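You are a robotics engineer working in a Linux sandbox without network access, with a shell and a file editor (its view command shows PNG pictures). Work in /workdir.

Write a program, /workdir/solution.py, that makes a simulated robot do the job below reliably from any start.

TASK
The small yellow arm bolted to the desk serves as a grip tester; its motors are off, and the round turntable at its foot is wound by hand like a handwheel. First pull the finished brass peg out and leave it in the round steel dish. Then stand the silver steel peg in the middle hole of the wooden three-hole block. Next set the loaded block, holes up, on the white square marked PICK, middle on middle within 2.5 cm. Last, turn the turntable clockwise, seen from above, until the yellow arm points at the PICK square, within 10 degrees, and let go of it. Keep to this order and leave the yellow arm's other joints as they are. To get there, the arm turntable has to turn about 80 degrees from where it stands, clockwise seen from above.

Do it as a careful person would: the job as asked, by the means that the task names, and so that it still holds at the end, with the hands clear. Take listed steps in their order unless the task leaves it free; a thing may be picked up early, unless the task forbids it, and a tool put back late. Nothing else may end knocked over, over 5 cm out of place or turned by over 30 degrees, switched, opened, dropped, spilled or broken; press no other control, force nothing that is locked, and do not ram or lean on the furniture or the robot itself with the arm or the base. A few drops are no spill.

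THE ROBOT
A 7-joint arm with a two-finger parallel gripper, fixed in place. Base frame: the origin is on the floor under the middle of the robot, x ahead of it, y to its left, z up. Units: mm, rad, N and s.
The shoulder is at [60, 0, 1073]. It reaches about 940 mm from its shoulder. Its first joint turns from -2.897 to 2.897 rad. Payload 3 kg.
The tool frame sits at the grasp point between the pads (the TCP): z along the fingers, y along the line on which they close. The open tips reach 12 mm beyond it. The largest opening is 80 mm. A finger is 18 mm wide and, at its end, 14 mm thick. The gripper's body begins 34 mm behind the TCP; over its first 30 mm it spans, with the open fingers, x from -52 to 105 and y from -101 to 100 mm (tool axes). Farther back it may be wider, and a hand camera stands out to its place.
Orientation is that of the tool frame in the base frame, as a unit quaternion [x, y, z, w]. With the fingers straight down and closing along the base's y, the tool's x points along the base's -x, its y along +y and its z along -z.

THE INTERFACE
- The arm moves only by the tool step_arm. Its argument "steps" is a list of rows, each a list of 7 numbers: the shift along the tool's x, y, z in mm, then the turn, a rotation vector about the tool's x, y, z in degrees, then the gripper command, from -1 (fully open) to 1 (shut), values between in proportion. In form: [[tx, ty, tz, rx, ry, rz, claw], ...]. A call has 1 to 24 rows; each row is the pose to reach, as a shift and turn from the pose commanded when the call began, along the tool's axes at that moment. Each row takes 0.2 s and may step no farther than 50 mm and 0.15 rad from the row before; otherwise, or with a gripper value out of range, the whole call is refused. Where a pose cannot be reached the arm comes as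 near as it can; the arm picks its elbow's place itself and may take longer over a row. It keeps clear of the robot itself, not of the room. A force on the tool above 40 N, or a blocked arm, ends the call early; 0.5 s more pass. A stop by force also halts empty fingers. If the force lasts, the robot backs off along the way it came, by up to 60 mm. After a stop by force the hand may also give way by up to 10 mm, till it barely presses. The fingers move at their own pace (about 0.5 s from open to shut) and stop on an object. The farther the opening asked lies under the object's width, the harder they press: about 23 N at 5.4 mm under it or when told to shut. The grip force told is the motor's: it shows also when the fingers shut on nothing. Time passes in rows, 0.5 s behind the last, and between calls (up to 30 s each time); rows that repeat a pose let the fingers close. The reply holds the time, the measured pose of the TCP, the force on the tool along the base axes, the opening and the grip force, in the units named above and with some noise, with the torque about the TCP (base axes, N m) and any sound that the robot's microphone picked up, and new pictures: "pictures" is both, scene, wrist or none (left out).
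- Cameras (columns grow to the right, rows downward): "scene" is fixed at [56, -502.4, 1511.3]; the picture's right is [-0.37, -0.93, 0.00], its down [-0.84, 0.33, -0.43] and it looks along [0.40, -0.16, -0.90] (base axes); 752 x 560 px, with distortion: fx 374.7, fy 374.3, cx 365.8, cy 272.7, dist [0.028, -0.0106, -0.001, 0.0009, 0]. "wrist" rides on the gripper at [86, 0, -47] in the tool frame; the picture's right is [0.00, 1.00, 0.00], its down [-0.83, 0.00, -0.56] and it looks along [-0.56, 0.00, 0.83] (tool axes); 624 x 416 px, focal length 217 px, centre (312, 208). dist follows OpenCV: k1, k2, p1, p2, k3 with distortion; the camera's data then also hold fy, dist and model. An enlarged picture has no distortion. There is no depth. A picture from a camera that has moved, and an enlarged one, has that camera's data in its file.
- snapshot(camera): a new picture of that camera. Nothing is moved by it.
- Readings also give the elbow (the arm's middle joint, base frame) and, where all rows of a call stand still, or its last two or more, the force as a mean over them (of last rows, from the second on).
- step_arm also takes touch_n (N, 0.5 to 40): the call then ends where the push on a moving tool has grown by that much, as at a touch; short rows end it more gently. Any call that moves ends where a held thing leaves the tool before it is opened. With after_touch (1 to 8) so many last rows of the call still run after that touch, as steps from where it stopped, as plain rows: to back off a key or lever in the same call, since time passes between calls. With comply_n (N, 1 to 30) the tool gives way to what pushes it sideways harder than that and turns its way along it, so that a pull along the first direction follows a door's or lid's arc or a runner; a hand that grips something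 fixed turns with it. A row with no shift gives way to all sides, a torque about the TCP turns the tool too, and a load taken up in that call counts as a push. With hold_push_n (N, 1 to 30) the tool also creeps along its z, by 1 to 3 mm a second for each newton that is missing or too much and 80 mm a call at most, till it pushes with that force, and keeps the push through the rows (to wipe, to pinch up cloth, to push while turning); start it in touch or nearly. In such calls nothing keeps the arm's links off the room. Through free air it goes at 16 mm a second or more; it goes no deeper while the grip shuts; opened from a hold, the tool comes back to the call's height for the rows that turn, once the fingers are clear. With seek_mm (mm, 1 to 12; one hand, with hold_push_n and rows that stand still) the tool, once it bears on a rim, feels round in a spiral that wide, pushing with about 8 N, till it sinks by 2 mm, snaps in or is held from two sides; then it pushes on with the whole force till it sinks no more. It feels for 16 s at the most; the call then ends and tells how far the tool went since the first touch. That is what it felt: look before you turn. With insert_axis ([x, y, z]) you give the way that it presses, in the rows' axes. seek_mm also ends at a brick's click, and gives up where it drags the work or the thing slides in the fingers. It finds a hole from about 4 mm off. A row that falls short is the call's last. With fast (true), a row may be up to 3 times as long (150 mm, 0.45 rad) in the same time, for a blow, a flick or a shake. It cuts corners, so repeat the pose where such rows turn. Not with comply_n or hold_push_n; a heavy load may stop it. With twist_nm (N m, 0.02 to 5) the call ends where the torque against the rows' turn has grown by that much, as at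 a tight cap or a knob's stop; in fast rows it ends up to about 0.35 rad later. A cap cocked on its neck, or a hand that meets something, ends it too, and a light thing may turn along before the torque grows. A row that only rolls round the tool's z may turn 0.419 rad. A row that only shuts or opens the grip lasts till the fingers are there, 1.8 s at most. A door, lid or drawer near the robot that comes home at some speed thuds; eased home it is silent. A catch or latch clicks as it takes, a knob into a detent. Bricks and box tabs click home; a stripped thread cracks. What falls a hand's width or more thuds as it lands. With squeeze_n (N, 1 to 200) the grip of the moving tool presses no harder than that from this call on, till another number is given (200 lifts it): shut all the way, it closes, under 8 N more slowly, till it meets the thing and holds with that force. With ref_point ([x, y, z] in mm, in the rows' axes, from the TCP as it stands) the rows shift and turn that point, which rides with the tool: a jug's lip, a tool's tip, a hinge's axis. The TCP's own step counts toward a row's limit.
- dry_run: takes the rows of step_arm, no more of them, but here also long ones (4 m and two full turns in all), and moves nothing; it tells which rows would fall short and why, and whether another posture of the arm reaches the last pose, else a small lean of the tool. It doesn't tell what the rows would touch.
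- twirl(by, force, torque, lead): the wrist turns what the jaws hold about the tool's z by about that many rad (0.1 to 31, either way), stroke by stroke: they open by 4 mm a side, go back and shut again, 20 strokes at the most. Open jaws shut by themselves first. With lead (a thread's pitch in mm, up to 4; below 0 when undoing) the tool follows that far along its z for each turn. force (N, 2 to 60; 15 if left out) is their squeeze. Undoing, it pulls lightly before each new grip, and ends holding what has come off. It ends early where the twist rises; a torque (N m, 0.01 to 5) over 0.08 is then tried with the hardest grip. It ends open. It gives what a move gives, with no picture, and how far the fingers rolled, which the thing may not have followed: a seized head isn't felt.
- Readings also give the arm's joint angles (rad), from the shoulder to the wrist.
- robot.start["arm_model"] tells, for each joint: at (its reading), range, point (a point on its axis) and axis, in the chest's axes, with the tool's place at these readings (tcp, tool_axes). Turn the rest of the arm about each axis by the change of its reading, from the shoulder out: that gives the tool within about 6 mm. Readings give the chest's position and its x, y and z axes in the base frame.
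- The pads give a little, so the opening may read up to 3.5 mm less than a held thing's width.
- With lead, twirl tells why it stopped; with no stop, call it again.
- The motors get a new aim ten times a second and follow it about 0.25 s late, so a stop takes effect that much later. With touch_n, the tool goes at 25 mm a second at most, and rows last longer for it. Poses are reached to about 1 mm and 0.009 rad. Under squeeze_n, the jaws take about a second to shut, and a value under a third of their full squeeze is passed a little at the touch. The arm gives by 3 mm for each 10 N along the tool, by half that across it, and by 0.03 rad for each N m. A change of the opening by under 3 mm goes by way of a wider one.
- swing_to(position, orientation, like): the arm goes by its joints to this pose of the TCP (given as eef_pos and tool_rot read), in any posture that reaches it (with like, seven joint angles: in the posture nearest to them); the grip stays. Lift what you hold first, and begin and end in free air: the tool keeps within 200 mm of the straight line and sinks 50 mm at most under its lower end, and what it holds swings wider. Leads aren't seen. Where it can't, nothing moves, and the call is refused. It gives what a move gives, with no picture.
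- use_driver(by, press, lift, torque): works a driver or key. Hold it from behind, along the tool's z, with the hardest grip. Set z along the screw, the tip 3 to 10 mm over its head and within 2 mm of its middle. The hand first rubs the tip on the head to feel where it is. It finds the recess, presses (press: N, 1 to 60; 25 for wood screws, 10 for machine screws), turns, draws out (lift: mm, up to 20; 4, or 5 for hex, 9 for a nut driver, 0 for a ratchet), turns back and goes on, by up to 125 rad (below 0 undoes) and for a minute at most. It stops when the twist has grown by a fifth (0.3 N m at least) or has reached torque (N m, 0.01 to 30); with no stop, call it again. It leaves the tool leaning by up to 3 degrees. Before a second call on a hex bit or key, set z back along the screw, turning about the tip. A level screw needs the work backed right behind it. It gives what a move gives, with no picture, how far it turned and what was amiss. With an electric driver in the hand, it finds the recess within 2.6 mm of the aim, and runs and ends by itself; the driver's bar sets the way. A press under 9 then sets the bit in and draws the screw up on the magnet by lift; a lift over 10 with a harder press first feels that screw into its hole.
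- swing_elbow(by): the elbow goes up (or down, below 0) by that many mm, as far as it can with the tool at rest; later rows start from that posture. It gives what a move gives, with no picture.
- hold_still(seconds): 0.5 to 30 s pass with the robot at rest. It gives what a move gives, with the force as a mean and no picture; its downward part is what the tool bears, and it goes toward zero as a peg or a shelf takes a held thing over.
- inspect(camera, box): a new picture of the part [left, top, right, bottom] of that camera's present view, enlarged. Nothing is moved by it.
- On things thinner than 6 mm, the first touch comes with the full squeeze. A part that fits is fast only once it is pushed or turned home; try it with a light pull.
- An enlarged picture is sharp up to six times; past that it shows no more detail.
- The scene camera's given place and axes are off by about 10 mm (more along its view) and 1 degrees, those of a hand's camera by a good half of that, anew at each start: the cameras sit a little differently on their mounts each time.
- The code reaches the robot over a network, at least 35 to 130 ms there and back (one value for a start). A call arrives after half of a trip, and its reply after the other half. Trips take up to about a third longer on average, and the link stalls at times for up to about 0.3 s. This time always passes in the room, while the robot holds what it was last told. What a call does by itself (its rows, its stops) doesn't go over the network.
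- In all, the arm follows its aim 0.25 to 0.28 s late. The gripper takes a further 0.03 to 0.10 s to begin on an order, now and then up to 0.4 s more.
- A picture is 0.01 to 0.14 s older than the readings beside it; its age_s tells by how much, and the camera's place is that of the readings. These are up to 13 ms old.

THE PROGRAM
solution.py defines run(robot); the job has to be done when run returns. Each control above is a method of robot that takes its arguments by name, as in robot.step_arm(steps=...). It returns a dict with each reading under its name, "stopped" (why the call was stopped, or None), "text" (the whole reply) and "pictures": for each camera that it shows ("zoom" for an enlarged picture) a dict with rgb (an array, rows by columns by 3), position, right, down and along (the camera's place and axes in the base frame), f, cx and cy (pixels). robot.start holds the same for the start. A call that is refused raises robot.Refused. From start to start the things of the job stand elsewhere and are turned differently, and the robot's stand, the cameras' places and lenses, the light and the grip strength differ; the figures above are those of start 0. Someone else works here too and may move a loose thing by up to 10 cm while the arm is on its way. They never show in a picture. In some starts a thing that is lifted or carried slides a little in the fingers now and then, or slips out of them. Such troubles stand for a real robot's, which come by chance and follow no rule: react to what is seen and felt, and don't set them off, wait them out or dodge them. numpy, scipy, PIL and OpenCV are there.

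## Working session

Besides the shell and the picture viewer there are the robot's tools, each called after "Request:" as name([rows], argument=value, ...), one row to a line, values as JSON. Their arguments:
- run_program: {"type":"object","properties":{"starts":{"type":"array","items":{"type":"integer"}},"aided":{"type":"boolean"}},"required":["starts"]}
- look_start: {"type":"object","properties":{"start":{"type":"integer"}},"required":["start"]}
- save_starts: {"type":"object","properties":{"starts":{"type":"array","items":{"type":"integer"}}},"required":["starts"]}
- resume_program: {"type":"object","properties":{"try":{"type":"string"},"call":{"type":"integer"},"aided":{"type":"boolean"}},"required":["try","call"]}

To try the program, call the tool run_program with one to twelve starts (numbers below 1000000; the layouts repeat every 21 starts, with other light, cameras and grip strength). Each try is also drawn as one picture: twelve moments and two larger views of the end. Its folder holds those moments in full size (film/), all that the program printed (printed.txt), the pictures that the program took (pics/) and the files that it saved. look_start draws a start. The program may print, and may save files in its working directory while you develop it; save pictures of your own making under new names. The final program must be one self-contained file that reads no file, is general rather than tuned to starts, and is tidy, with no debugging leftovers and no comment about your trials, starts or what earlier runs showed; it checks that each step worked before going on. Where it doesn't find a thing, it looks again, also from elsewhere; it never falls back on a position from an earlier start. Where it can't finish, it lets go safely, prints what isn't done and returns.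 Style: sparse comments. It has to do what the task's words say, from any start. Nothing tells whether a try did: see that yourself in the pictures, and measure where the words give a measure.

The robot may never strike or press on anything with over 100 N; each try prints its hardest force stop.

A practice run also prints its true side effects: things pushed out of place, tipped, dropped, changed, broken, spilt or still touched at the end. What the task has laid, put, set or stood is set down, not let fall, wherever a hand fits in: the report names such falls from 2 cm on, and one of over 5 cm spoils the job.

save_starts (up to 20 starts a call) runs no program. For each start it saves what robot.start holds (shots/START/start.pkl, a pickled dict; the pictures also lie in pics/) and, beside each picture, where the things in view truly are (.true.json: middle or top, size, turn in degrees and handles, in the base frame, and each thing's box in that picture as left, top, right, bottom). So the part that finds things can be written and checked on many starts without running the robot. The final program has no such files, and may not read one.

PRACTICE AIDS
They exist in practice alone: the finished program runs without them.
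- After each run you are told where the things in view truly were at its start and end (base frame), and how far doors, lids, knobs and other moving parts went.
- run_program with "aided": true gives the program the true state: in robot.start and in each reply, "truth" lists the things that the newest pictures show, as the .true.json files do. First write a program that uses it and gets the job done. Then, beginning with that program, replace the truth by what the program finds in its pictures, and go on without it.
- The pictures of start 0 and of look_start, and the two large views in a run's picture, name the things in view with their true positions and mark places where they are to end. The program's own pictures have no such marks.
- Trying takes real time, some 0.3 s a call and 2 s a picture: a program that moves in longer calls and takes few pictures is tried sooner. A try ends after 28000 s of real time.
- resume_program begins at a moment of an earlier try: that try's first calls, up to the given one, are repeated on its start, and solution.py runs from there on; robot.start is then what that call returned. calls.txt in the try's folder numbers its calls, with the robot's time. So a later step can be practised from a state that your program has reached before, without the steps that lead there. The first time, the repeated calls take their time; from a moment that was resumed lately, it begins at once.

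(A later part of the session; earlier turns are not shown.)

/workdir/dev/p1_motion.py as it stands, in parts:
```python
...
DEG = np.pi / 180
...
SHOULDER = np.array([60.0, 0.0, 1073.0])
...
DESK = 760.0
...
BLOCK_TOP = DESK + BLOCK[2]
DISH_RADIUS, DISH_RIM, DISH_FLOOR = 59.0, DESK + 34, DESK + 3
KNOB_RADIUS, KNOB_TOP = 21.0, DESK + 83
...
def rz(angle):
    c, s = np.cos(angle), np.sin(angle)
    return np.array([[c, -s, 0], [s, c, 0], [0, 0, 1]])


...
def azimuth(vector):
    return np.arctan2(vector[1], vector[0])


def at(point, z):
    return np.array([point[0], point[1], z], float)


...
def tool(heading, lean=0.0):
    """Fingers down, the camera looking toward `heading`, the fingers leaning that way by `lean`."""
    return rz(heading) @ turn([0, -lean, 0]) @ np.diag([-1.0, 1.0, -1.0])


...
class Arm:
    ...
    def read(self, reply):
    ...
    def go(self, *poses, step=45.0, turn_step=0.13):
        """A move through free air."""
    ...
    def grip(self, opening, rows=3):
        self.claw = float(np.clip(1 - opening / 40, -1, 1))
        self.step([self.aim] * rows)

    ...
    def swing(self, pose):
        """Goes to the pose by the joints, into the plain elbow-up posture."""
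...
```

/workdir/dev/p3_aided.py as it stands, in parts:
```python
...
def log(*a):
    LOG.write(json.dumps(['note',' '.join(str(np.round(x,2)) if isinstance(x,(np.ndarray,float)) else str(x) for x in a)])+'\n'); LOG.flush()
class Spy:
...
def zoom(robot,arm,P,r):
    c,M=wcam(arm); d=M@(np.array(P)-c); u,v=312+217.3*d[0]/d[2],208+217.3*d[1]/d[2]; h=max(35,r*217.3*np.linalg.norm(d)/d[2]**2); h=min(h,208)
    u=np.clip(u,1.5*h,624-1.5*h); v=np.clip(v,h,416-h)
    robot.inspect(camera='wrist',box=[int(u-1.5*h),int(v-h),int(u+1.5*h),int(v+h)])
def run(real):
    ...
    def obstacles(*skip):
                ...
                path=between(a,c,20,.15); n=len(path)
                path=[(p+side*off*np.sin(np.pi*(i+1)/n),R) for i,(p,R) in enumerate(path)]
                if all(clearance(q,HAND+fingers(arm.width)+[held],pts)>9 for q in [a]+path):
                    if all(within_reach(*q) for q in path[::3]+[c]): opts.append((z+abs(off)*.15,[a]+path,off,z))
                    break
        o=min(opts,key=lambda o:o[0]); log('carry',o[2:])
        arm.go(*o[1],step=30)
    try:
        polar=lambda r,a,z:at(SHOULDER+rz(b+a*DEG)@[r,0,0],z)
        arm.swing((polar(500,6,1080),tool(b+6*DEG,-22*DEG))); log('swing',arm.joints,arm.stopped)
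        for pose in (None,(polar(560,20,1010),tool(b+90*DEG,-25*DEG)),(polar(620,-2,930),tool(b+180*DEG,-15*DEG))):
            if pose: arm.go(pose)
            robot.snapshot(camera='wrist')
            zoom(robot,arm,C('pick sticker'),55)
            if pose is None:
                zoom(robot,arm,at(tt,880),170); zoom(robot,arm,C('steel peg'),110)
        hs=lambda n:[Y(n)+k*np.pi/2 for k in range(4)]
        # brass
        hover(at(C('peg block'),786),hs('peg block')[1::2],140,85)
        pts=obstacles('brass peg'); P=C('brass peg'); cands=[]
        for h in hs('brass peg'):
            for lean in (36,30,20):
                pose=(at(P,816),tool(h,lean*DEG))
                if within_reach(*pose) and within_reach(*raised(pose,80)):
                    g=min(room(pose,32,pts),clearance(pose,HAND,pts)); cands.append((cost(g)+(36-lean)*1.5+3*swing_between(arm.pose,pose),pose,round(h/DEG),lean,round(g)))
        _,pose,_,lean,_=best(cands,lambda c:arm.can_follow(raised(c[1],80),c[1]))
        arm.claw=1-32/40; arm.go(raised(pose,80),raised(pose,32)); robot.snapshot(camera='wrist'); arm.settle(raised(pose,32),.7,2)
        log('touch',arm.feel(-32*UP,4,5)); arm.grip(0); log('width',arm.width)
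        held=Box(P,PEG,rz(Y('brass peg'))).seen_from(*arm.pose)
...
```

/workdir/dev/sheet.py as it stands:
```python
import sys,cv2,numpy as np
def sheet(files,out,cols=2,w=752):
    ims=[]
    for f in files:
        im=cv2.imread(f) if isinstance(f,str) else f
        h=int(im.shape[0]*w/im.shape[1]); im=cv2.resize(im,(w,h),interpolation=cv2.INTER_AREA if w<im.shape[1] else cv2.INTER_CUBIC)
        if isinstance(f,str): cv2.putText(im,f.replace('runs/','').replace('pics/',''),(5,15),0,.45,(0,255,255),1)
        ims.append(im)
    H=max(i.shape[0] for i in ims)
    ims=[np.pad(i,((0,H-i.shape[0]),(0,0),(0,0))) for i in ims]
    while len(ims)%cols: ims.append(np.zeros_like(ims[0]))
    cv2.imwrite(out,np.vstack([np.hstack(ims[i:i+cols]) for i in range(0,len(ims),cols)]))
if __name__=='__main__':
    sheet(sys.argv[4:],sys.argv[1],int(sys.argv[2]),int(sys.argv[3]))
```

View /workdir/dev/sheet0.png

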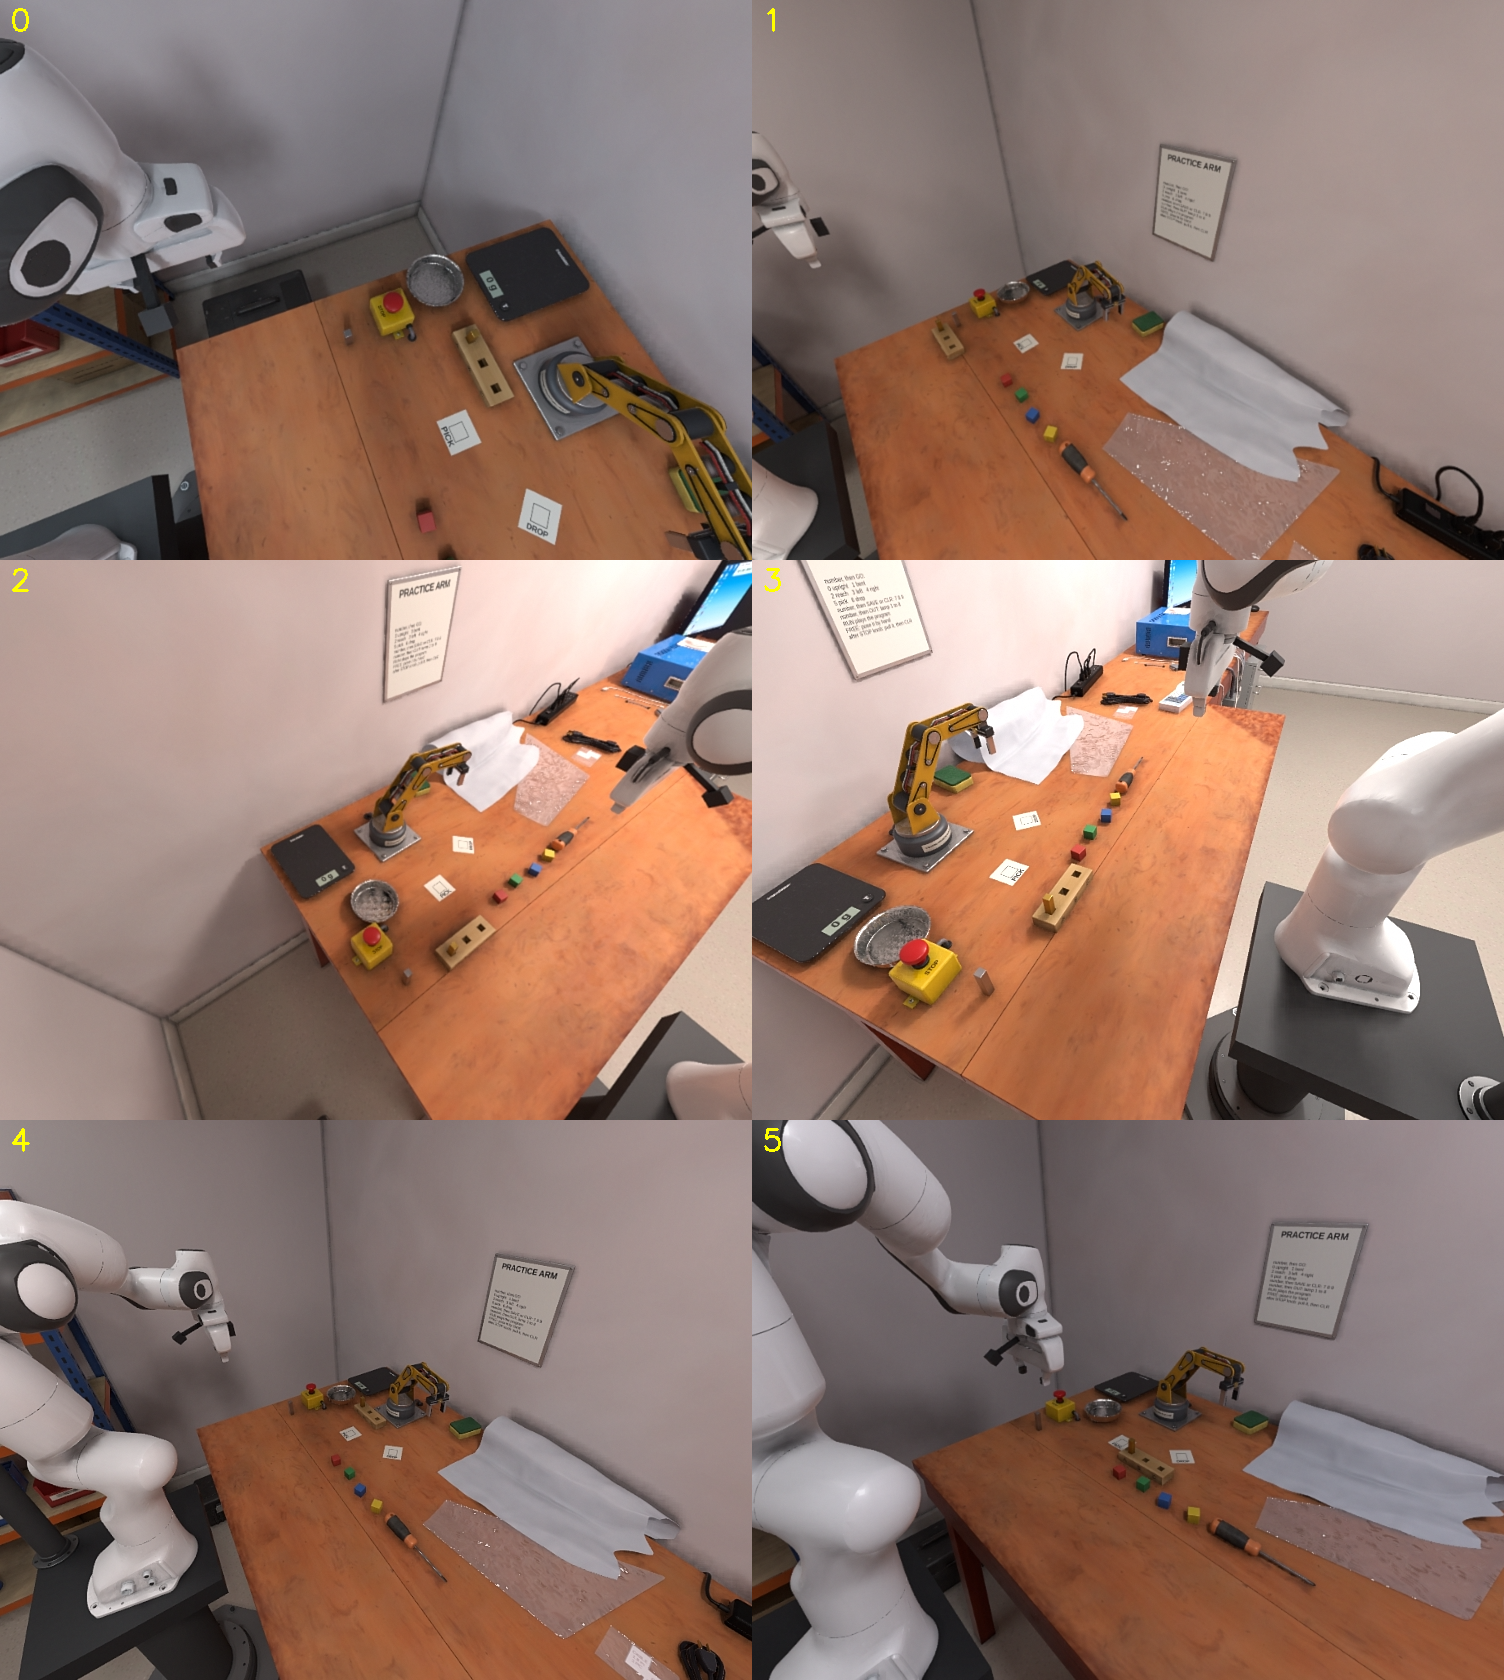

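```bash
cd /workdir && cat > dev/layouts.py <<'E'
import json,glob,pickle,numpy as np
def truth(s):
    T={}
    for f in glob.glob(f'shots/{s}/pics/*.true.json'):
        for t in json.load(open(f))['things']:
            T[t['name']]=t
    return T
if __name__=='__main__':
  for s in range(21):
    T=truth(s); st=pickle.load(open(f'shots/{s}/start.pkl','rb'))
    def pol(n):
        if n not in T: return '    --     '
        p=np.array(T[n].get('centre',T[n].get('top')))[:2]-[60,0]
        return '%4.0f@%5.0f '%(np.hypot(*p),np.degrees(np.arctan2(p[1],p[0])))
    e=np.array(st['eef_pos']); 
    print('%2d'%s,'tt',pol('arm turntable'),'pick',pol('pick sticker'),'blk',pol('peg block'),'st',pol('steel peg'),'dish',pol('steel parts dish'),'eef',np.round(e),np.round(st['tool_rot'],2), np.round(st['joint angles'],1)[:3])
E
python3 dev/layouts.py
```

```text
 0 tt  900@  -92  pick  671@  -93  blk  766@  -85  st  576@  -70  dish  793@  -71  eef [ 338. -348. 1080.] [0. 1. 0. 0.] [ 0.  -0.5 -0.8]
 1 tt  844@    5  pick  615@    7  blk  494@   30  st  571@   33  dish  770@   25  eef [ 306.  377. 1112.] [0. 1. 0. 0.] [ 1.1 -0.3 -0.1]
 2 tt  844@    5  pick  615@    7  blk  486@   17  st  571@   33  dish  715@   21  eef [ 489. -181. 1084.] [0. 1. 0. 0.] [ 0.1 -0.3 -0.5]
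 3 tt  844@    5  pick  615@    7  blk  472@   12  st  571@   33  dish  745@   24  eef [ 352. -166. 1095.] [0. 1. 0. 0.] [-0.4 -0.7 -0.1]
 4 tt  850@    9  pick  624@   12  blk  741@   13  st  600@   37  dish  772@   26  eef [ 347.  340. 1090.] [0. 1. 0. 0.] [ 0.9 -0.3  0. ]
 5 tt  899@    8  pick  673@   11  blk  617@    0  st  641@   34  dish  778@   21  eef [ 502.  221. 1016.] [0. 1. 0. 0.] [ 0.5 -0.1  0. ]
 6 tt  850@    9  pick  624@   12  blk  511@   40  st  600@   37  dish  792@   28  eef [ 398.   62. 1093.] [0. 1. 0. 0.] [ 0.2 -0.7  0. ]
 7 tt  899@    8  pick  673@   11  blk  491@   40  st  641@   34  dish  811@   22  eef [ 403.  389. 1019.] [0. 1. 0. 0.] [ 0.8 -0.   0. ]
 8 tt  844@    5  pick  615@    7  blk  719@   18  st  571@   33  dish  783@   29  eef [ 414.  253. 1060.] [0. 1. 0. 0.] [ 0.6 -0.3  0. ]
 9 tt  891@    2  pick  661@    3  blk  560@    8  st  590@   26  dish  780@   21  eef [ 436.  302. 1095.] [0. 1. 0. 0.] [ 0.7 -0.2  0. ]
10 tt  844@    5  pick  615@    7  blk  532@   39  st  571@   33  dish  770@   25  eef [ 367.  358. 1047.] [0. 1. 0. 0.] [ 0.9 -0.2  0. ]
11 tt  844@    5  pick  615@    7  blk  439@    3  st  571@   33  dish  729@   20  eef [ 330.  452. 1095.] [0. 1. 0. 0.] [ 1.  -0.1  0. ]
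12 tt  899@    8  pick  673@   11  blk  600@   26  st  641@   34  dish  821@   27  eef [ 438.   18. 1047.] [0. 1. 0. 0.] [ 0.  -0.5  0. ]
13 tt  900@  -89  pick  670@  -88  blk  409@  -94  st  595@  -65  dish  793@  -70  eef [  84. -387. 1063.] [0. 1. 0. 0.] [-1.5 -0.5 -0. ]
14 tt  894@    5  pick  665@    7  blk  579@   14  st  614@   30  dish  798@   20  eef [ 428.  -39. 1101.] [0. 1. 0. 0.] [-0.1 -0.6 -0. ]
15 tt  894@    5  pick  665@    7  blk  394@   30  st  614@   30  dish  816@   23  eef [ 436. -186. 1007.] [0. 1. 0. 0.] [ 0.1 -0.4 -0.6]
16 tt  908@  -46  pick  678@  -46  blk  471@  -62  st  589@  -23  dish  770@  -32  eef [ 341. -345. 1046.] [0. 1. 0. 0.] [ 0.2 -0.5 -1. ]
17 tt  899@    8  pick  673@   11  blk  478@   44  st  641@   34  dish  792@   23  eef [ 380.  -40. 1089.] [0. 1. 0. 0.] [ 0.1 -0.8 -0.2]
18 tt  844@    5  pick  615@    7  blk  480@   15  st  571@   33  dish  733@   21  eef [ 363.  322. 1059.] [0. 1. 0. 0.] [ 0.8 -0.3  0. ]
19 tt  841@    2  pick  611@    3  blk  310@    4  st  546@   28  dish  722@   18  eef [ 387.  136. 1087.] [0. 1. 0. 0.] [ 0.5 -0.6 -0.1]
20 tt  899@    8  pick  673@   11  blk  603@   25  st  641@   34  dish  816@   23  eef [ 262.  372. 1032.] [0. 1. 0. 0.] [ 1.1 -0.3  0. ]
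```

```bash
cd /workdir && python3 - <<'E'
import re
s=open('dev/p3_aided.py').read()
a=s.index("        polar=lambda r,a,z"); b=s.index("        hs=lambda n:")
new='''        def view(P,h,d,sl):
            R=tool(h,(sl-34.2)*DEG); return P-d*(R@[-.562,0,.827])-R@[86,0,-47],R
        b0=azimuth(arm.p-SHOULDER); arm.claw=1
        arm.swing((at(SHOULDER+rz(b0)@[470,0,0],1130),tool(b0,-10*DEG))); log('swing',arm.joints,arm.stopped); arm.grip(0,1); robot.snapshot(camera='wrist')
        K=C('pick sticker'); b=azimuth(K-SHOULDER)
        for h,d,sl in ((0,470,28),(-80,430,30),(90,400,32),(180,240,20)):
            pose=view(K,b+h*DEG,d,sl)
            if h==0: arm.go(*[(at(SHOULDER+rz(x)@[470,0,0],1130),tool(x,-10*DEG)) for x in np.linspace(b0,b,4)[1:3]],pose)
            else: arm.go(pose)
            robot.snapshot(camera='wrist')
            zoom(robot,arm,K,55)
            if h==0: zoom(robot,arm,at(tt,0)+rz(azimuth(tt-K)+217*DEG)@[230,0,760],55); zoom(robot,arm,C('steel peg'),110)
            if h in(0,-80): zoom(robot,arm,at(tt,850),170)
        arm.claw=-1
'''
s=s[:a]+new+s[b:]
s=s.replace("        pts=obstacles('brass peg'); P=C('brass peg'); cands=[]\n","        robot.snapshot(camera='wrist'); pts=obstacles('brass peg'); P=C('brass peg'); cands=[]\n") if False else s
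open('dev/p3_aided.py','w').write(s)
m=open('dev/p1_motion.py').read().replace("DESK + 34, DESK + 3","DESK + 34, DESK + 11")
open('dev/p1_motion.py','w').write(m)
E
cat dev/p1_motion.py dev/p3_aided.py > solution.py
```

```text
(no output)
```

Request:
run_program(starts=[1,2,4,5,7,8], aided=true)

```text
start 1: the program ran to its end; ended at 141 s after 115 calls; force stops 0; side effects: none; picture: runs/008_start1/film.png
truly, at the start (base frame, mm): brass peg middle [487.0, 298.0, 796.0], turned -90.0 degrees; steel parts dish middle [758.0, 325.0, 777.0], turned -90.0 degrees; steel peg middle [540.0, 310.0, 790.0], turned -90.0 degrees; peg hole b top [487.0, 248.0, 766.0], turned -90.0 degrees; peg block middle [487.0, 248.0, 773.0], turned -90.0 degrees; pick sticker top [670.0, 80.0, 760.0], turned -90.0 degrees; arm turntable middle [900.0, 80.0, 852.0], turned to 80.0 degrees (shut 0.0, open 90.0); emergency stop knob middle [640.0, 330.0, 836.0], slid to 0.0 (shut 0.0, open 7.0)
truly, at the end (base frame, mm): brass peg middle [756.0, 330.0, 778.0], turned -150.0 degrees; steel parts dish middle [758.0, 325.0, 777.0], turned -90.0 degrees; steel peg middle [672.0, 80.0, 796.0], turned -90.0 degrees; peg hole b top [671.0, 79.0, 766.0], turned -90.0 degrees; peg block middle [671.0, 79.0, 773.0], turned -90.0 degrees; pick sticker top [670.0, 80.0, 760.0], turned -90.0 degrees; arm turntable middle [900.0, 80.0, 852.0], turned to 3.1 degrees (shut 0.0, open 90.0); emergency stop knob middle [640.0, 330.0, 836.0], slid to 0.0 (shut 0.0, open 7.0); left gripper jaw middle [683.0, 95.0, 922.0], slid to 0.0 (shut 0.0, open 21.0); arm wrist link middle [684.0, 68.0, 962.0], turned to 90.0 degrees (shut 0.0, open 90.0); forearm link middle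 [738.0, 71.0, 997.0], turned to 55.3 degrees (shut 0.0, open 120.0); bench scale tare button middle [864.0, 260.0, 779.0], slid to -0.0 (shut 0.0, open 2.0); right gripper jaw middle [686.0, 41.0, 922.0], slid to 0.0 (shut 0.0, open 21.0); upper arm link middle [849.0, 77.0, 948.0], turned to 35.2 degrees (shut 0.0, open 85.0); bench scale middle [950.0, 315.0, 769.0], turned -90.0 degrees; test cube middle [555.0, -20.0, 772.0], turned -99.0 degrees
truly, parts that move: arm turntable turns from 0 (shut) to 90 (open) degrees: 80 at the start, 3.1 to 80 on the way, 3.1 at the end; emergency stop knob slides from 0 (shut) to 7 (open) mm: 0 at the start, 0 to 0 on the way, 0 at the end; forearm link turns from 0 (shut) to 120 (open) degrees: 55 at the start, 55 to 55.3 on the way, 55.3 at the end; upper arm link turns from 0 (shut) to 85 (open) degrees: 35 at the start, 35 to 35.2 on the way, 35.2 at the end; left gripper jaw slides from 0 (shut) to 21 (open) mm: 0 at the start, 0 to 0 on the way, 0 at the end; arm wrist link turns from 0 (shut) to 90 (open) degrees: 90 at the start, 90 to 90 on the way, 90 at the end; bench scale tare button slides from 0 (shut) to 2 (open) mm: -0 at the start, -0 to -0 on the way, -0 at the end; right gripper jaw slides from 0 (shut) to 21 (open) mm: 0 at the start, 0 to 0 on the way, 0 at the end
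done 3.1

start 2: the program ran to its end; ended at 134 s after 113 calls; force stops 0; side effects: none; picture: runs/008_start2/film.png
truly, at the start (base frame, mm): brass peg middle [524.0, 193.0, 796.0], turned -90.0 degrees; steel parts dish middle [728.0, 256.0, 777.0], turned 161.0 degrees; steel peg middle [540.0, 310.0, 790.0], turned -90.0 degrees; peg hole b top [524.0, 143.0, 766.0], turned -90.0 degrees; peg block middle [524.0, 143.0, 773.0], turned -90.0 degrees; pick sticker top [670.0, 80.0, 760.0], turned -90.0 degrees; arm turntable middle [900.0, 80.0, 852.0], turned to 80.0 degrees (shut 0.0, open 90.0); test cube middle [555.0, -164.0, 772.0], turned -71.0 degrees; test cube middle [563.0, -236.0, 772.0], turned -57.0 degrees; test cube middle [563.0, -92.0, 772.0], turned -85.0 degrees; test cube middle [555.0, -20.0, 772.0], turned -99.0 degrees; cross screwdriver middle [575.0, -380.0, 775.0], turned -86.0 degrees; left gripper jaw middle [836.0, -128.0, 924.0], slid to 0.0 (shut 0.0, open 21.0); arm wrist link middle [862.0, -133.0, 963.0], turned to 90.0 degrees (shut 0.0, open 90.0); forearm link middle [872.0, -79.0, 998.0], turned to 55.0 degrees (shut 0.0, open 120.0); right gripper jaw middle [889.0, -137.0, 924.0], slid to 0.0 (shut 0.0, open 21.0)
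truly, at the end (base frame, mm): brass peg middle [736.0, 256.0, 778.0], turned -90.0 degrees; steel parts dish middle [728.0, 256.0, 777.0], turned 161.0 degrees; steel peg middle [672.0, 79.0, 796.0], turned -90.0 degrees; peg hole b top [671.0, 79.0, 766.0], turned -90.0 degrees; peg block middle [671.0, 79.0, 773.0], turned -90.0 degrees; pick sticker top [670.0, 80.0, 760.0], turned -90.0 degrees; arm turntable middle [900.0, 80.0, 852.0], turned to 2.2 degrees (shut 0.0, open 90.0); emergency stop knob middle [640.0, 330.0, 836.0], slid to 0.0 (shut 0.0, open 7.0); left gripper jaw middle [683.0, 99.0, 922.0], slid to 0.0 (shut 0.0, open 21.0); arm wrist link middle [684.0, 72.0, 962.0], turned to 90.0 degrees (shut 0.0, open 90.0); forearm link middle [738.0, 74.0, 997.0], turned to 55.3 degrees (shut 0.0, open 120.0); bench scale tare button middle [864.0, 260.0, 779.0], slid to -0.0 (shut 0.0, open 2.0); right gripper jaw middle [685.0, 45.0, 922.0], slid to 0.0 (shut 0.0, open 21.0); upper arm link middle [849.0, 78.0, 948.0], turned to 35.2 degrees (shut 0.0, open 85.0); bench scale middle [950.0, 315.0, 769.0], turned -90.0 degrees; test cube middle [555.0, -20.0, 772.0], turned -99.0 degrees
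truly, parts that move: arm turntable turns from 0 (shut) to 90 (open) degrees: 80 at the start, 2.2 to 80 on the way, 2.2 at the end; left gripper jaw slides from 0 (shut) to 21 (open) mm: 0 at the start, 0 to 0 on the way, 0 at the end; arm wrist link turns from 0 (shut) to 90 (open) degrees: 90 at the start, 90 to 90 on the way, 90 at the end; forearm link turns from 0 (shut) to 120 (open) degrees: 55 at the start, 55 to 55.3 on the way, 55.3 at the end; right gripper jaw slides from 0 (shut) to 21 (open) mm: 0 at the start, 0 to 0 on the way, 0 at the end; upper arm link turns from 0 (shut) to 85 (open) degrees: 35 at the start, 35 to 35.2 on the way, 35.2 at the end; emergency stop knob slides from 0 (shut) to 7 (open) mm: 0 at the start, 0 to 0 on the way, 0 at the end; bench scale tare button slides from 0 (shut) to 2 (open) mm: -0 at the start, -0 to -0 on the way, -0 at the end
done 2.2

start 4: the program crashed; ended at 71 s after 68 calls; force stops 0; side effects: none; picture: runs/008_start4/film.png
truly, at the start (base frame, mm): brass peg middle [781.0, 220.0, 796.0], turned -90.0 degrees; steel parts dish middle [753.0, 340.0, 777.0], turned 179.0 degrees; steel peg middle [540.0, 360.0, 790.0], turned -90.0 degrees; peg hole b top [781.0, 170.0, 766.0], turned -90.0 degrees; peg block middle [781.0, 170.0, 773.0], turned -90.0 degrees; pick sticker top [670.0, 130.0, 760.0], turned -90.0 degrees; arm turntable middle [900.0, 130.0, 852.0], turned to 80.0 degrees (shut 0.0, open 90.0); emergency stop knob middle [640.0, 380.0, 836.0], slid to 0.0 (shut 0.0, open 7.0)
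truly, at the end (base frame, mm): brass peg middle [748.0, 348.0, 778.0], turned 81.0 degrees; steel parts dish middle [753.0, 340.0, 777.0], turned 179.0 degrees; steel peg middle [849.0, 183.0, 775.0], turned -26.0 degrees; peg hole b top [779.0, 170.0, 766.0], turned -90.0 degrees; peg block middle [779.0, 170.0, 773.0], turned -90.0 degrees; pick sticker top [670.0, 130.0, 760.0], turned -90.0 degrees; arm turntable middle [900.0, 130.0, 852.0], turned to 80.0 degrees (shut 0.0, open 90.0); upper arm link middle [891.0, 80.0, 948.0], turned to 35.0 degrees (shut 0.0, open 85.0); forearm link middle [872.0, -29.0, 998.0], turned to 55.0 degrees (shut 0.0, open 120.0); bench scale tare button middle [864.0, 310.0, 779.0], slid to -0.0 (shut 0.0, open 2.0); left gripper jaw middle [836.0, -78.0, 924.0], slid to 0.0 (shut 0.0, open 21.0); arm wrist link middle [862.0, -83.0, 963.0], turned to 90.0 degrees (shut 0.0, open 90.0); emergency stop knob middle [640.0, 380.0, 836.0], slid to 0.0 (shut 0.0, open 7.0); right gripper jaw middle [889.0, -87.0, 924.0], slid to 0.0 (shut 0.0, open 21.0); bench scale middle [950.0, 365.0, 769.0], turned -90.0 degrees; test cube middle [555.0, 30.0, 772.0], turned -99.0 degrees
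truly, parts that move: arm turntable turns from 0 (shut) to 90 (open) degrees: 80 at the start, 80 to 80 on the way, 80 at the end; emergency stop knob slides from 0 (shut) to 7 (open) mm: 0 at the start, 0 to 0 on the way, 0 at the end; forearm link turns from 0 (shut) to 120 (open) degrees: 55 at the start, 55 to 55 on the way, 55 at the end; upper arm link turns from 0 (shut) to 85 (open) degrees: 35 at the start, 35 to 35 on the way, 35 at the end; left gripper jaw slides from 0 (shut) to 21 (open) mm: 0 at the start, 0 to 0 on the way, 0 at the end; arm wrist link turns from 0 (shut) to 90 (open) degrees: 90 at the start, 90 to 90 on the way, 90 at the end; right gripper jaw slides from 0 (shut) to 21 (open) mm: 0 at the start, 0 to 0 on the way, 0 at the end; bench scale tare button slides from 0 (shut) to 2 (open) mm: -0 at the start, -0 to -0 on the way, -0 at the end
FAILED the arm fell short of a pose
Traceback (most recent call last):
  File "solution.py", line 361, in run
    arm.go(raised(pose,6),step=15); arm.settle(raised(pose,4),.3); log('err',arm.p-pose[0]); zoom(robot,arm,arm.p-25*UP,45)
    ~~~~~~^^^^^^^^^^^^^^^^^^^^^^^^
  File "solution.py", line 195, in go
    raise Retry("the arm fell short of a pose")
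<run_path>.Retry: the arm fell short of a pose

During handling of the above exception, another exception occurred:

Traceback (most recent call last):
  File "solution.py", line 405, in run
    print('FAILED',e); log('FAILED',e); robot.snapshot(camera='scene'); arm.grip(80); arm.go(raised(arm.aim,100)); robot.snapshot(camera='wrist')
                                                                                      ~~~~~~^^^^^^^^^^^^^^^^^^^^^
  File "solution.py", line 195, in go
    raise Retry("the arm fell short of a pose")
<run_path>.Retry: the arm fell short of a pose

start 5: the program ran to its end; ended at 130 s after 117 calls; force stops 0; side effects: none; picture: runs/008_start5/film.png
truly, at the start (base frame, mm): brass peg middle [677.0, 55.0, 796.0], turned -90.0 degrees; steel parts dish middle [786.0, 279.0, 777.0], turned -91.0 degrees; steel peg middle [590.0, 360.0, 790.0], turned -90.0 degrees; peg hole b top [677.0, 5.0, 766.0], turned -90.0 degrees; peg block middle [677.0, 5.0, 773.0], turned -90.0 degrees; pick sticker top [720.0, 130.0, 760.0], turned -90.0 degrees; arm turntable middle [950.0, 130.0, 852.0], turned to 80.0 degrees (shut 0.0, open 90.0); emergency stop knob middle [690.0, 380.0, 836.0], slid to 0.0 (shut 0.0, open 7.0); test cube middle [605.0, 30.0, 772.0], turned -99.0 degrees; test cube middle [613.0, -42.0, 772.0], turned -85.0 degrees; test cube middle [605.0, -114.0, 772.0], turned -71.0 degrees
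truly, at the end (base frame, mm): brass peg middle [795.0, 276.0, 778.0], turned -106.0 degrees; steel parts dish middle [786.0, 279.0, 777.0], turned -91.0 degrees; steel peg middle [722.0, 153.0, 793.0], turned -87.0 degrees; peg hole b top [721.0, 131.0, 766.0], turned -90.0 degrees; peg block middle [721.0, 131.0, 773.0], turned -90.0 degrees; pick sticker top [720.0, 130.0, 760.0], turned -90.0 degrees; arm turntable middle [950.0, 130.0, 852.0], turned to 1.9 degrees (shut 0.0, open 90.0); emergency stop knob middle [690.0, 380.0, 836.0], slid to 0.0 (shut 0.0, open 7.0); left gripper jaw middle [733.0, 149.0, 922.0], slid to 0.0 (shut 0.0, open 21.0); arm wrist link middle [734.0, 123.0, 962.0], turned to 90.0 degrees (shut 0.0, open 90.0); forearm link middle [788.0, 124.0, 997.0], turned to 55.3 degrees (shut 0.0, open 120.0); bench scale tare button middle [914.0, 310.0, 779.0], slid to -0.0 (shut 0.0, open 2.0); right gripper jaw middle [735.0, 96.0, 922.0], slid to 0.0 (shut 0.0, open 21.0); upper arm link middle [899.0, 128.0, 948.0], turned to 35.2 degrees (shut 0.0, open 85.0); bench scale middle [1000.0, 365.0, 769.0], turned -90.0 degrees; test cube middle [605.0, 30.0, 772.0], turned -99.0 degrees
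truly, parts that move: arm turntable turns from 0 (shut) to 90 (open) degrees: 80 at the start, 1.9 to 80 on the way, 1.9 at the end; emergency stop knob slides from 0 (shut) to 7 (open) mm: 0 at the start, 0 to 0 on the way, 0 at the end; forearm link turns from 0 (shut) to 120 (open) degrees: 55 at the start, 55 to 55.3 on the way, 55.3 at the end; upper arm link turns from 0 (shut) to 85 (open) degrees: 35 at the start, 35 to 35.2 on the way, 35.2 at the end; left gripper jaw slides from 0 (shut) to 21 (open) mm: 0 at the start, 0 to 0 on the way, 0 at the end; arm wrist link turns from 0 (shut) to 90 (open) degrees: 90 at the start, 90 to 90 on the way, 90 at the end; bench scale tare button slides from 0 (shut) to 2 (open) mm: -0 at the start, -0 to -0 on the way, -0 at the end; right gripper jaw slides from 0 (shut) to 21 (open) mm: 0 at the start, 0 to 0 on the way, 0 at the end
done 1.9

start 7: the program ran to its end; ended at 133 s after 118 calls; force stops 0; side effects: none; picture: runs/008_start7/film.png
truly, at the start (base frame, mm): brass peg middle [434.0, 368.0, 796.0], turned -90.0 degrees; steel parts dish middle [810.0, 308.0, 777.0], turned -87.0 degrees; steel peg middle [590.0, 360.0, 790.0], turned -90.0 degrees; peg hole b top [434.0, 318.0, 766.0], turned -90.0 degrees; peg block middle [434.0, 318.0, 773.0], turned -90.0 degrees; pick sticker top [720.0, 130.0, 760.0], turned -90.0 degrees; arm turntable middle [950.0, 130.0, 852.0], turned to 80.0 degrees (shut 0.0, open 90.0); emergency stop knob middle [690.0, 380.0, 836.0], slid to 0.0 (shut 0.0, open 7.0)
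truly, at the end (base frame, mm): brass peg middle [818.0, 309.0, 778.0], turned -90.0 degrees; steel parts dish middle [810.0, 308.0, 777.0], turned -87.0 degrees; steel peg middle [720.0, 131.0, 796.0], turned -90.0 degrees; peg hole b top [720.0, 131.0, 766.0], turned -90.0 degrees; peg block middle [720.0, 131.0, 773.0], turned -90.0 degrees; pick sticker top [720.0, 130.0, 760.0], turned -90.0 degrees; arm turntable middle [950.0, 130.0, 852.0], turned to 2.8 degrees (shut 0.0, open 90.0); emergency stop knob middle [690.0, 380.0, 836.0], slid to 0.0 (shut 0.0, open 7.0); left gripper jaw middle [733.0, 146.0, 922.0], slid to 0.0 (shut 0.0, open 21.0); arm wrist link middle [734.0, 119.0, 962.0], turned to 90.0 degrees (shut 0.0, open 90.0); forearm link middle [788.0, 122.0, 997.0], turned to 55.3 degrees (shut 0.0, open 120.0); bench scale tare button middle [914.0, 310.0, 779.0], slid to -0.0 (shut 0.0, open 2.0); right gripper jaw middle [736.0, 93.0, 922.0], slid to 0.0 (shut 0.0, open 21.0); upper arm link middle [899.0, 127.0, 948.0], turned to 35.2 degrees (shut 0.0, open 85.0); bench scale middle [1000.0, 365.0, 769.0], turned -90.0 degrees; test cube middle [605.0, 30.0, 772.0], turned -99.0 degrees
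truly, parts that move: arm turntable turns from 0 (shut) to 90 (open) degrees: 80 at the start, 2.8 to 80 on the way, 2.8 at the end; emergency stop knob slides from 0 (shut) to 7 (open) mm: 0 at the start, 0 to 0 on the way, 0 at the end; forearm link turns from 0 (shut) to 120 (open) degrees: 55 at the start, 55 to 55.3 on the way, 55.3 at the end; upper arm link turns from 0 (shut) to 85 (open) degrees: 35 at the start, 35 to 35.2 on the way, 35.2 at the end; left gripper jaw slides from 0 (shut) to 21 (open) mm: 0 at the start, 0 to 0 on the way, 0 at the end; arm wrist link turns from 0 (shut) to 90 (open) degrees: 90 at the start, 90 to 90 on the way, 90 at the end; right gripper jaw slides from 0 (shut) to 21 (open) mm: 0 at the start, 0 to 0 on the way, 0 at the end; bench scale tare button slides from 0 (shut) to 2 (open) mm: -0 at the start, -0 to -0 on the way, -0 at the end
done 2.8

start 8: the program ran to its end; ended at 134 s after 118 calls; force stops 0; side effects: none; picture: runs/008_start8/film.png
truly, at the start (base frame, mm): brass peg middle [744.0, 271.0, 796.0], turned -90.0 degrees; steel parts dish middle [748.0, 374.0, 777.0], turned 179.0 degrees; steel peg middle [540.0, 310.0, 790.0], turned -90.0 degrees; peg hole b top [744.0, 221.0, 766.0], turned -90.0 degrees; peg block middle [744.0, 221.0, 773.0], turned -90.0 degrees; pick sticker top [670.0, 80.0, 760.0], turned -90.0 degrees; arm turntable middle [900.0, 80.0, 852.0], turned to 80.0 degrees (shut 0.0, open 90.0); emergency stop knob middle [640.0, 330.0, 836.0], slid to 0.0 (shut 0.0, open 7.0); test cube middle [555.0, -20.0, 772.0], turned -99.0 degrees
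truly, at the end (base frame, mm): brass peg middle [757.0, 372.0, 778.0], turned 20.0 degrees; steel parts dish middle [748.0, 374.0, 777.0], turned 179.0 degrees; steel peg middle [829.0, 210.0, 767.0], turned -178.0 degrees; peg hole b top [672.0, 79.0, 766.0], turned -90.0 degrees; peg block middle [672.0, 79.0, 773.0], turned -90.0 degrees; pick sticker top [670.0, 80.0, 760.0], turned -90.0 degrees; arm turntable middle [900.0, 80.0, 852.0], turned to 2.8 degrees (shut 0.0, open 90.0); emergency stop knob middle [640.0, 330.0, 836.0], slid to 0.0 (shut 0.0, open 7.0); left gripper jaw middle [683.0, 96.0, 922.0], slid to 0.0 (shut 0.0, open 21.0); arm wrist link middle [684.0, 69.0, 962.0], turned to 90.0 degrees (shut 0.0, open 90.0); forearm link middle [738.0, 72.0, 997.0], turned to 55.3 degrees (shut 0.0, open 120.0); bench scale tare button middle [864.0, 260.0, 779.0], slid to -0.0 (shut 0.0, open 2.0); right gripper jaw middle [686.0, 43.0, 922.0], slid to 0.0 (shut 0.0, open 21.0); upper arm link middle [849.0, 77.0, 948.0], turned to 35.2 degrees (shut 0.0, open 85.0); bench scale middle [950.0, 315.0, 769.0], turned -90.0 degrees; test cube middle [555.0, -20.0, 772.0], turned -99.0 degrees
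truly, parts that move: arm turntable turns from 0 (shut) to 90 (open) degrees: 80 at the start, 2.8 to 80 on the way, 2.8 at the end; emergency stop knob slides from 0 (shut) to 7 (open) mm: 0 at the start, 0 to 0 on the way, 0 at the end; forearm link turns from 0 (shut) to 120 (open) degrees: 55 at the start, 55 to 55.3 on the way, 55.3 at the end; upper arm link turns from 0 (shut) to 85 (open) degrees: 35 at the start, 35 to 35.2 on the way, 35.2 at the end; left gripper jaw slides from 0 (shut) to 21 (open) mm: 0 at the start, 0 to 0 on the way, 0 at the end; arm wrist link turns from 0 (shut) to 90 (open) degrees: 90 at the start, 90 to 90 on the way, 90 at the end; bench scale tare button slides from 0 (shut) to 2 (open) mm: -0 at the start, -0 to -0 on the way, -0 at the end; right gripper jaw slides from 0 (shut) to 21 (open) mm: 0 at the start, 0 to 0 on the way, 0 at the end
done 2.8
```

```bash
cd /workdir && cat > dev/trace.py <<'E'
import sys,json,numpy as np
from scipy.spatial.transform import Rotation as Rot
d=sys.argv[1]; name=sys.argv[2]; a,b=int(sys.argv[3]),int(sys.argv[4]); n=0
for l in open(d+'/log.jsonl'):
    r=json.loads(l)
    if r[0]=='note':
        if a<=n<=b: print('   #',r[1][:150])
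        continue
    n=r[1]
    if not a<=n<=b or r[0]=='dry_run': continue
    o=r[3]; t=r[4].get(name,{})
    print(n,r[0][:5],r[2] if r[0]=='step_arm' else '',o.get('clock'),o.get('eef_pos'),o.get('grip_width'),o.get('gripper_force'),o.get('contact_force'),o.get('stopped'),'|',t.get('centre'),t.get('yaw'),t.get('tilt'),[k for k in o if k not in('stopped','text','clock','eef_pos','tool_rot','contact_force','ft_torque','grip_width','gripper_force','joint angles','elbow','chest position','chest axes')])
E
python3 dev/trace.py runs/008_start4 'steel peg' 52 68; echo; python3 dev/trace.py runs/008_start5 'steel peg' 52 76; echo;  python3 dev/trace.py runs/008_start8 'steel peg' 52 76
```

```text
52 step_ {} 54.6 [539.2, 359.9, 840.8] 32.1 0.0 [-0.3, -0.4, -0.5] None | [540.0, 360.0, 790.0] -90.0 0 ["joints allow a turn about the tool's z of"]
53 step_ {} 55.4 [540.4, 359.7, 841.3] 32.1 0.1 [1.1, -0.1, -0.6] None | [540.0, 360.0, 790.0] -90.0 0 ["joints allow a turn about the tool's z of"]
54 step_ {} 56.2 [539.5, 360.2, 841.3] 32.1 0.1 [0.2, -0.6, 0.2] None | [540.0, 360.0, 790.0] -90.0 0 ["joints allow a turn about the tool's z of"]
55 inspe  None None None None None None | [540.0, 360.0, 790.0] -90.0 0 ['2.74 times; it has an f, cx and cy of its own']
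56 step_ {'touch_n': 4} 58.3 [539.9, 360.8, 809.4] 32.1 0.1 [0.1, 0.2, 0.8] None | [540.0, 360.0, 790.0] -90.0 0 ["joints allow a turn about the tool's z of"]
   # touch False [-0.1  0.8  0.4]
57 step_ {} 59.7 [539.9, 360.8, 809.2] 13.6 23.8 [-0.3, 0.8, 0.9] None | [540.0, 361.0, 790.0] -90.0 0 ['mean force', "joints allow a turn about the tool's z of"]
   # width 13.6
58 inspe  None None None None None None | [540.0, 361.0, 790.0] -90.0 0 ['2.09 times; it has an f, cx and cy of its own']
59 step_ {} 60.7 [539.8, 360.9, 824.3] 13.6 24.5 [-1.0, -0.8, 0.4] None | [536.0, 361.0, 790.0] -90.0 0 ["joints allow a turn about the tool's z of"]
60 snaps  None None None None None None | [536.0, 361.0, 790.0] -90.0 0 ['taken']
   # chose 0.01 (0,) 4
   # carry (0, np.float64(857.1986046083724))
62 step_ {} 65.6 [781.0, 171.8, 857.1] 13.6 23.4 [-0.4, 1.1, -1.3] None | [777.0, 172.0, 823.0] -90.0 0 ["joints allow a turn about the tool's z of"]
63 snaps  None None None None None None | [777.0, 172.0, 823.0] -90.0 0 ['taken']
   # chose 0.01 (0,) 4
65 step_ {} 66.7 [782.9, 170.2, 849.5] 13.6 23.9 [-0.6, -0.8, 11.6] None | [778.0, 170.0, 816.0] -90.0 2 ["joints allow a turn about the tool's z of"]
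   # FAILED the arm fell short of a pose
66 snaps  None None None None None None | [778.0, 170.0, 816.0] -90.0 2 ['taken']
67 step_ {} 69.4 [782.9, 170.1, 849.6] 79.6 0.1 [0.0, 0.1, -0.5] None | [849.0, 183.0, 775.0] -26.0 90 ['mean force', "joints allow a turn about the tool's z of"]
68 step_ {} 70.5 [782.9, 171.5, 940.9] 79.6 0.1 [-0.1, -0.2, -1.0] None | [849.0, 183.0, 775.0] -26.0 90 ["joints allow a turn about the tool's z of"]

52 inspe  None None None None None None | [590.0, 360.0, 790.0] -90.0 0 ['2.74 times; it has an f, cx and cy of its own']
53 step_ {'touch_n': 4} 50.8 [589.9, 357.9, 808.8] 32.0 0.0 [0.3, 0.1, -0.1] None | [590.0, 360.0, 790.0] -90.0 0 ["joints allow a turn about the tool's z of"]
   # touch False [-0.1 -2.1 -0.2]
54 step_ {} 52.2 [589.9, 357.8, 809.0] 13.5 41.1 [0.5, -0.7, 1.4] None | [590.0, 358.0, 790.0] -90.0 0 ['mean force', "joints allow a turn about the tool's z of"]
   # width 13.5
55 inspe  None None None None None None | [590.0, 358.0, 790.0] -90.0 0 ['2.10 times; it has an f, cx and cy of its own']
56 step_ {} 53.2 [589.4, 358.7, 824.6] 13.5 42.4 [-0.1, -0.1, -0.8] None | [590.0, 359.0, 805.0] -90.0 0 ["joints allow a turn about the tool's z of"]
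57 snaps  None None None None None None | [590.0, 359.0, 805.0] -90.0 0 ['taken']
   # chose 0.02 (0,) 4
   # carry (0, np.float64(856.9950445040654))
59 step_ {} 58.4 [671.8, 20.9, 856.4] 13.5 42.4 [-0.6, -1.2, -1.3] None | [672.0, 21.0, 837.0] -90.0 0 ["joints allow a turn about the tool's z of"]
60 step_ {} 59.2 [678.3, 4.6, 855.7] 13.5 42.3 [-0.1, -0.5, -0.9] None | [679.0, 4.0, 836.0] -90.0 0 ["joints allow a turn about the tool's z of"]
61 snaps  None None None None None None | [678.0, 4.0, 836.0] -90.0 0 ['taken']
   # chose 0.01 (0,) 4
63 step_ {} 60.2 [676.9, 2.9, 840.7] 13.5 41.9 [-0.5, -0.6, -0.9] None | [677.0, 3.0, 822.0] -90.0 0 ["joints allow a turn about the tool's z of"]
   # err [0.06 0.14 5.7 ]
64 inspe  None None None None None None | [677.0, 3.0, 821.0] -90.0 0 ['2.20 times; it has an f, cx and cy of its own']
65 step_ {'touch_n': 4} 61.9 [676.9, 1.4, 835.2] 13.5 41.4 [-0.4, 0.2, -0.3] stopped in row 5: the force on the tool changed by as much as was asked; the commanded pose now lies on the row's line, as far along as the tool got | [677.0, 1.0, 816.0] -90.0 0 ["joints allow a turn about the tool's z of", 'stopped in row 5']
   # touch True [ 0.06 -1.36  0.2 ]
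66 step_ {} 63.4 [676.9, 1.4, 835.2] 29.7 0.1 [-0.1, 0.3, -0.1] None | [677.0, 5.0, 815.0] -90.0 8 ['mean force', "joints allow a turn about the tool's z of"]
67 step_ {} 64.8 [676.8, 1.2, 938.2] 29.7 0.0 [0.1, 0.9, -0.6] None | [678.0, 27.0, 793.0] -84.0 90 ["joints allow a turn about the tool's z of"]
68 snaps  None None None None None None | [678.0, 27.0, 793.0] -84.0 90 ['taken']
69 inspe  None None None None None None | [678.0, 27.0, 793.0] -84.0 90 ['2.47 times; it has an f, cx and cy of its own']
   # chose 104.72 (-90, 38, 62, 2) 12
71 step_ {} 68.6 [677.1, -33.2, 835.6] 61.8 0.0 [0.8, -0.8, -0.1] None | [678.0, 27.0, 793.0] -84.0 90 ["joints allow a turn about the tool's z of"]
72 snaps  None None None None None None | [678.0, 27.0, 793.0] -84.0 90 ['taken']
73 step_ {} 69.4 [674.3, -33.0, 801.7] 61.8 0.1 [0.1, 0.1, 0.0] None | [678.0, 27.0, 793.0] -84.0 90 ["joints allow a turn about the tool's z of"]
74 step_ {} 70.2 [677.4, -32.1, 801.5] 61.8 0.2 [0.3, 0.1, 0.9] None | [678.0, 27.0, 793.0] -84.0 90 ["joints allow a turn about the tool's z of"]
75 step_ {} 70.9 [678.3, -32.9, 802.9] 61.8 0.1 [-0.1, -0.2, 0.1] None | [678.0, 27.0, 793.0] -84.0 90 ["joints allow a turn about the tool's z of"]
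76 step_ {'touch_n': 4} 72.5 [678.1, -34.1, 778.0] 61.8 0.0 [-0.1, -0.3, -0.1] None | [678.0, 27.0, 793.0] -84.0 90 ["joints allow a turn about the tool's z of"]
   # touch False [ 1.1 -1.1  1. ]

52 inspe  None None None None None None | [540.0, 310.0, 790.0] -90.0 0 ['2.70 times; it has an f, cx and cy of its own']
53 step_ {'touch_n': 4} 53.3 [541.1, 310.0, 808.9] 31.6 0.2 [0.6, -0.1, -0.3] None | [540.0, 310.0, 790.0] -90.0 0 ["joints allow a turn about the tool's z of"]
   # touch False [ 1.1  0.  -0.1]
54 step_ {} 54.6 [541.1, 310.1, 809.2] 13.6 42.2 [0.4, -0.2, 0.3] None | [540.0, 310.0, 790.0] -90.0 0 ['mean force', "joints allow a turn about the tool's z of"]
   # width 13.6
55 inspe  None None None None None None | [540.0, 310.0, 790.0] -90.0 0 ['2.10 times; it has an f, cx and cy of its own']
56 step_ {} 55.7 [540.9, 309.7, 823.5] 14.3 0.2 [-0.1, -0.3, 0.4] None | [538.0, 310.0, 790.0] -90.0 4 ["joints allow a turn about the tool's z of"]
57 snaps  None None None None None None | [537.0, 310.0, 790.0] -90.0 1 ['taken']
   # chose 0.01 (0,) 4
   # carry (-60, np.float64(857.2021617956765))
59 step_ {} 59.6 [745.4, 222.1, 858.5] 13.3 41.7 [0.2, 0.4, -1.5] None | [741.0, 222.0, 825.0] -90.0 1 ["joints allow a turn about the tool's z of"]
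60 snaps  None None None None None None | [741.0, 222.0, 825.0] -90.0 1 ['taken']
   # chose 0.0 (0,) 4
62 step_ {} 60.8 [746.4, 221.5, 848.9] 13.3 41.9 [-0.4, 0.2, 12.7] None | [742.0, 221.0, 816.0] -90.0 3 ["joints allow a turn about the tool's z of"]
63 step_ {} 61.5 [748.6, 221.2, 847.5] 13.3 41.5 [3.9, 0.6, 25.6] None | [743.0, 221.0, 815.0] -90.0 6 ["joints allow a turn about the tool's z of"]
64 step_ {} 62.3 [746.9, 221.3, 845.4] 13.3 42.8 [3.7, 0.6, 30.6] None | [742.0, 221.0, 815.0] -91.0 5 ["joints allow a turn about the tool's z of"]
65 step_ {} 63.1 [746.3, 220.5, 841.9] 13.3 42.2 [5.3, 1.7, 30.1] None | [742.0, 221.0, 815.0] -90.0 5 ["joints allow a turn about the tool's z of"]
66 step_ {} 63.8 [746.3, 220.5, 841.4] 13.6 41.6 [4.7, -0.2, 31.3] None | [742.0, 221.0, 815.0] -90.0 6 ["joints allow a turn about the tool's z of"]
   # err [ 1.24 -0.6   6.2 ]
67 inspe  None None None None None None | [742.0, 221.0, 815.0] -90.0 6 ['2.20 times; it has an f, cx and cy of its own']
68 step_ {'touch_n': 4} 65.0 [745.9, 220.8, 840.5] 13.5 42.0 [-0.8, 0.3, 4.3] stopped in row 2: the force on the tool changed by as much as was asked; the commanded pose now lies on the row's line, as far along as the tool got | [742.0, 221.0, 815.0] -90.0 6 ["joints allow a turn about the tool's z of", 'stopped in row 2']
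   # touch True [ 0.84 -0.3   5.3 ]
69 step_ {} 66.3 [746.4, 220.9, 839.4] 28.9 0.0 [-0.3, 0.2, -0.4] None | [829.0, 210.0, 767.0] -178.0 90 ['mean force', "joints allow a turn about the tool's z of"]
70 step_ {} 67.8 [745.9, 222.5, 940.8] 28.9 0.1 [-0.8, -0.5, 0.5] None | [829.0, 210.0, 767.0] -178.0 90 ["joints allow a turn about the tool's z of"]
71 snaps  None None None None None None | [829.0, 210.0, 767.0] -178.0 90 ['taken']
72 inspe  None None None None None None | [829.0, 210.0, 767.0] -178.0 90 ['2.45 times; it has an f, cx and cy of its own']
   # chose 23.71 (90, -38, 72, 14) 10
74 step_ {} 71.8 [743.4, 183.4, 835.9] 71.7 0.0 [-0.4, 0.3, -0.1] None | [829.0, 210.0, 767.0] -178.0 90 ["joints allow a turn about the tool's z of"]
75 snaps  None None None None None None | [829.0, 210.0, 767.0] -178.0 90 ['taken']
76 step_ {} 72.8 [743.4, 183.0, 801.4] 71.7 0.0 [-0.4, -0.3, -1.0] None | [829.0, 210.0, 767.0] -178.0 90 ["joints allow a turn about the tool's z of"]
```

```bash
cd /workdir && ls runs/008_start1/pics/*.png | xargs -n1 basename | tr '\n' ' '; f() { ls runs/008_start$1/pics/*_wrist.png | sed -n 2,7p; }; python3 dev/sheet.py dev/a.png 3 624 $(f 1) $(f 5)
```

```text
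000_scene.png 000_wrist.png 003_wrist.png 006_wrist.png 007_zoom.png 008_zoom.png 009_zoom.png 010_zoom.png 012_wrist.png 013_zoom.png 014_zoom.png 018_wrist.png 019_zoom.png 021_wrist.png 022_zoom.png 025_wrist.png 026_zoom.png 031_wrist.png 037_zoom.png 041_wrist.png 047_wrist.png 048_zoom.png 051_wrist.png 052_zoom.png 059_zoom.png 063_zoom.png 065_scene.png 068_wrist.png 072_zoom.png 077_wrist.png 078_zoom.png 082_wrist.png 089_wrist.png 092_wrist.png 098_wrist.png 101_wrist.png 102_zoom.png 106_wrist.png 129_wrist.png 134_wrist.png 
```

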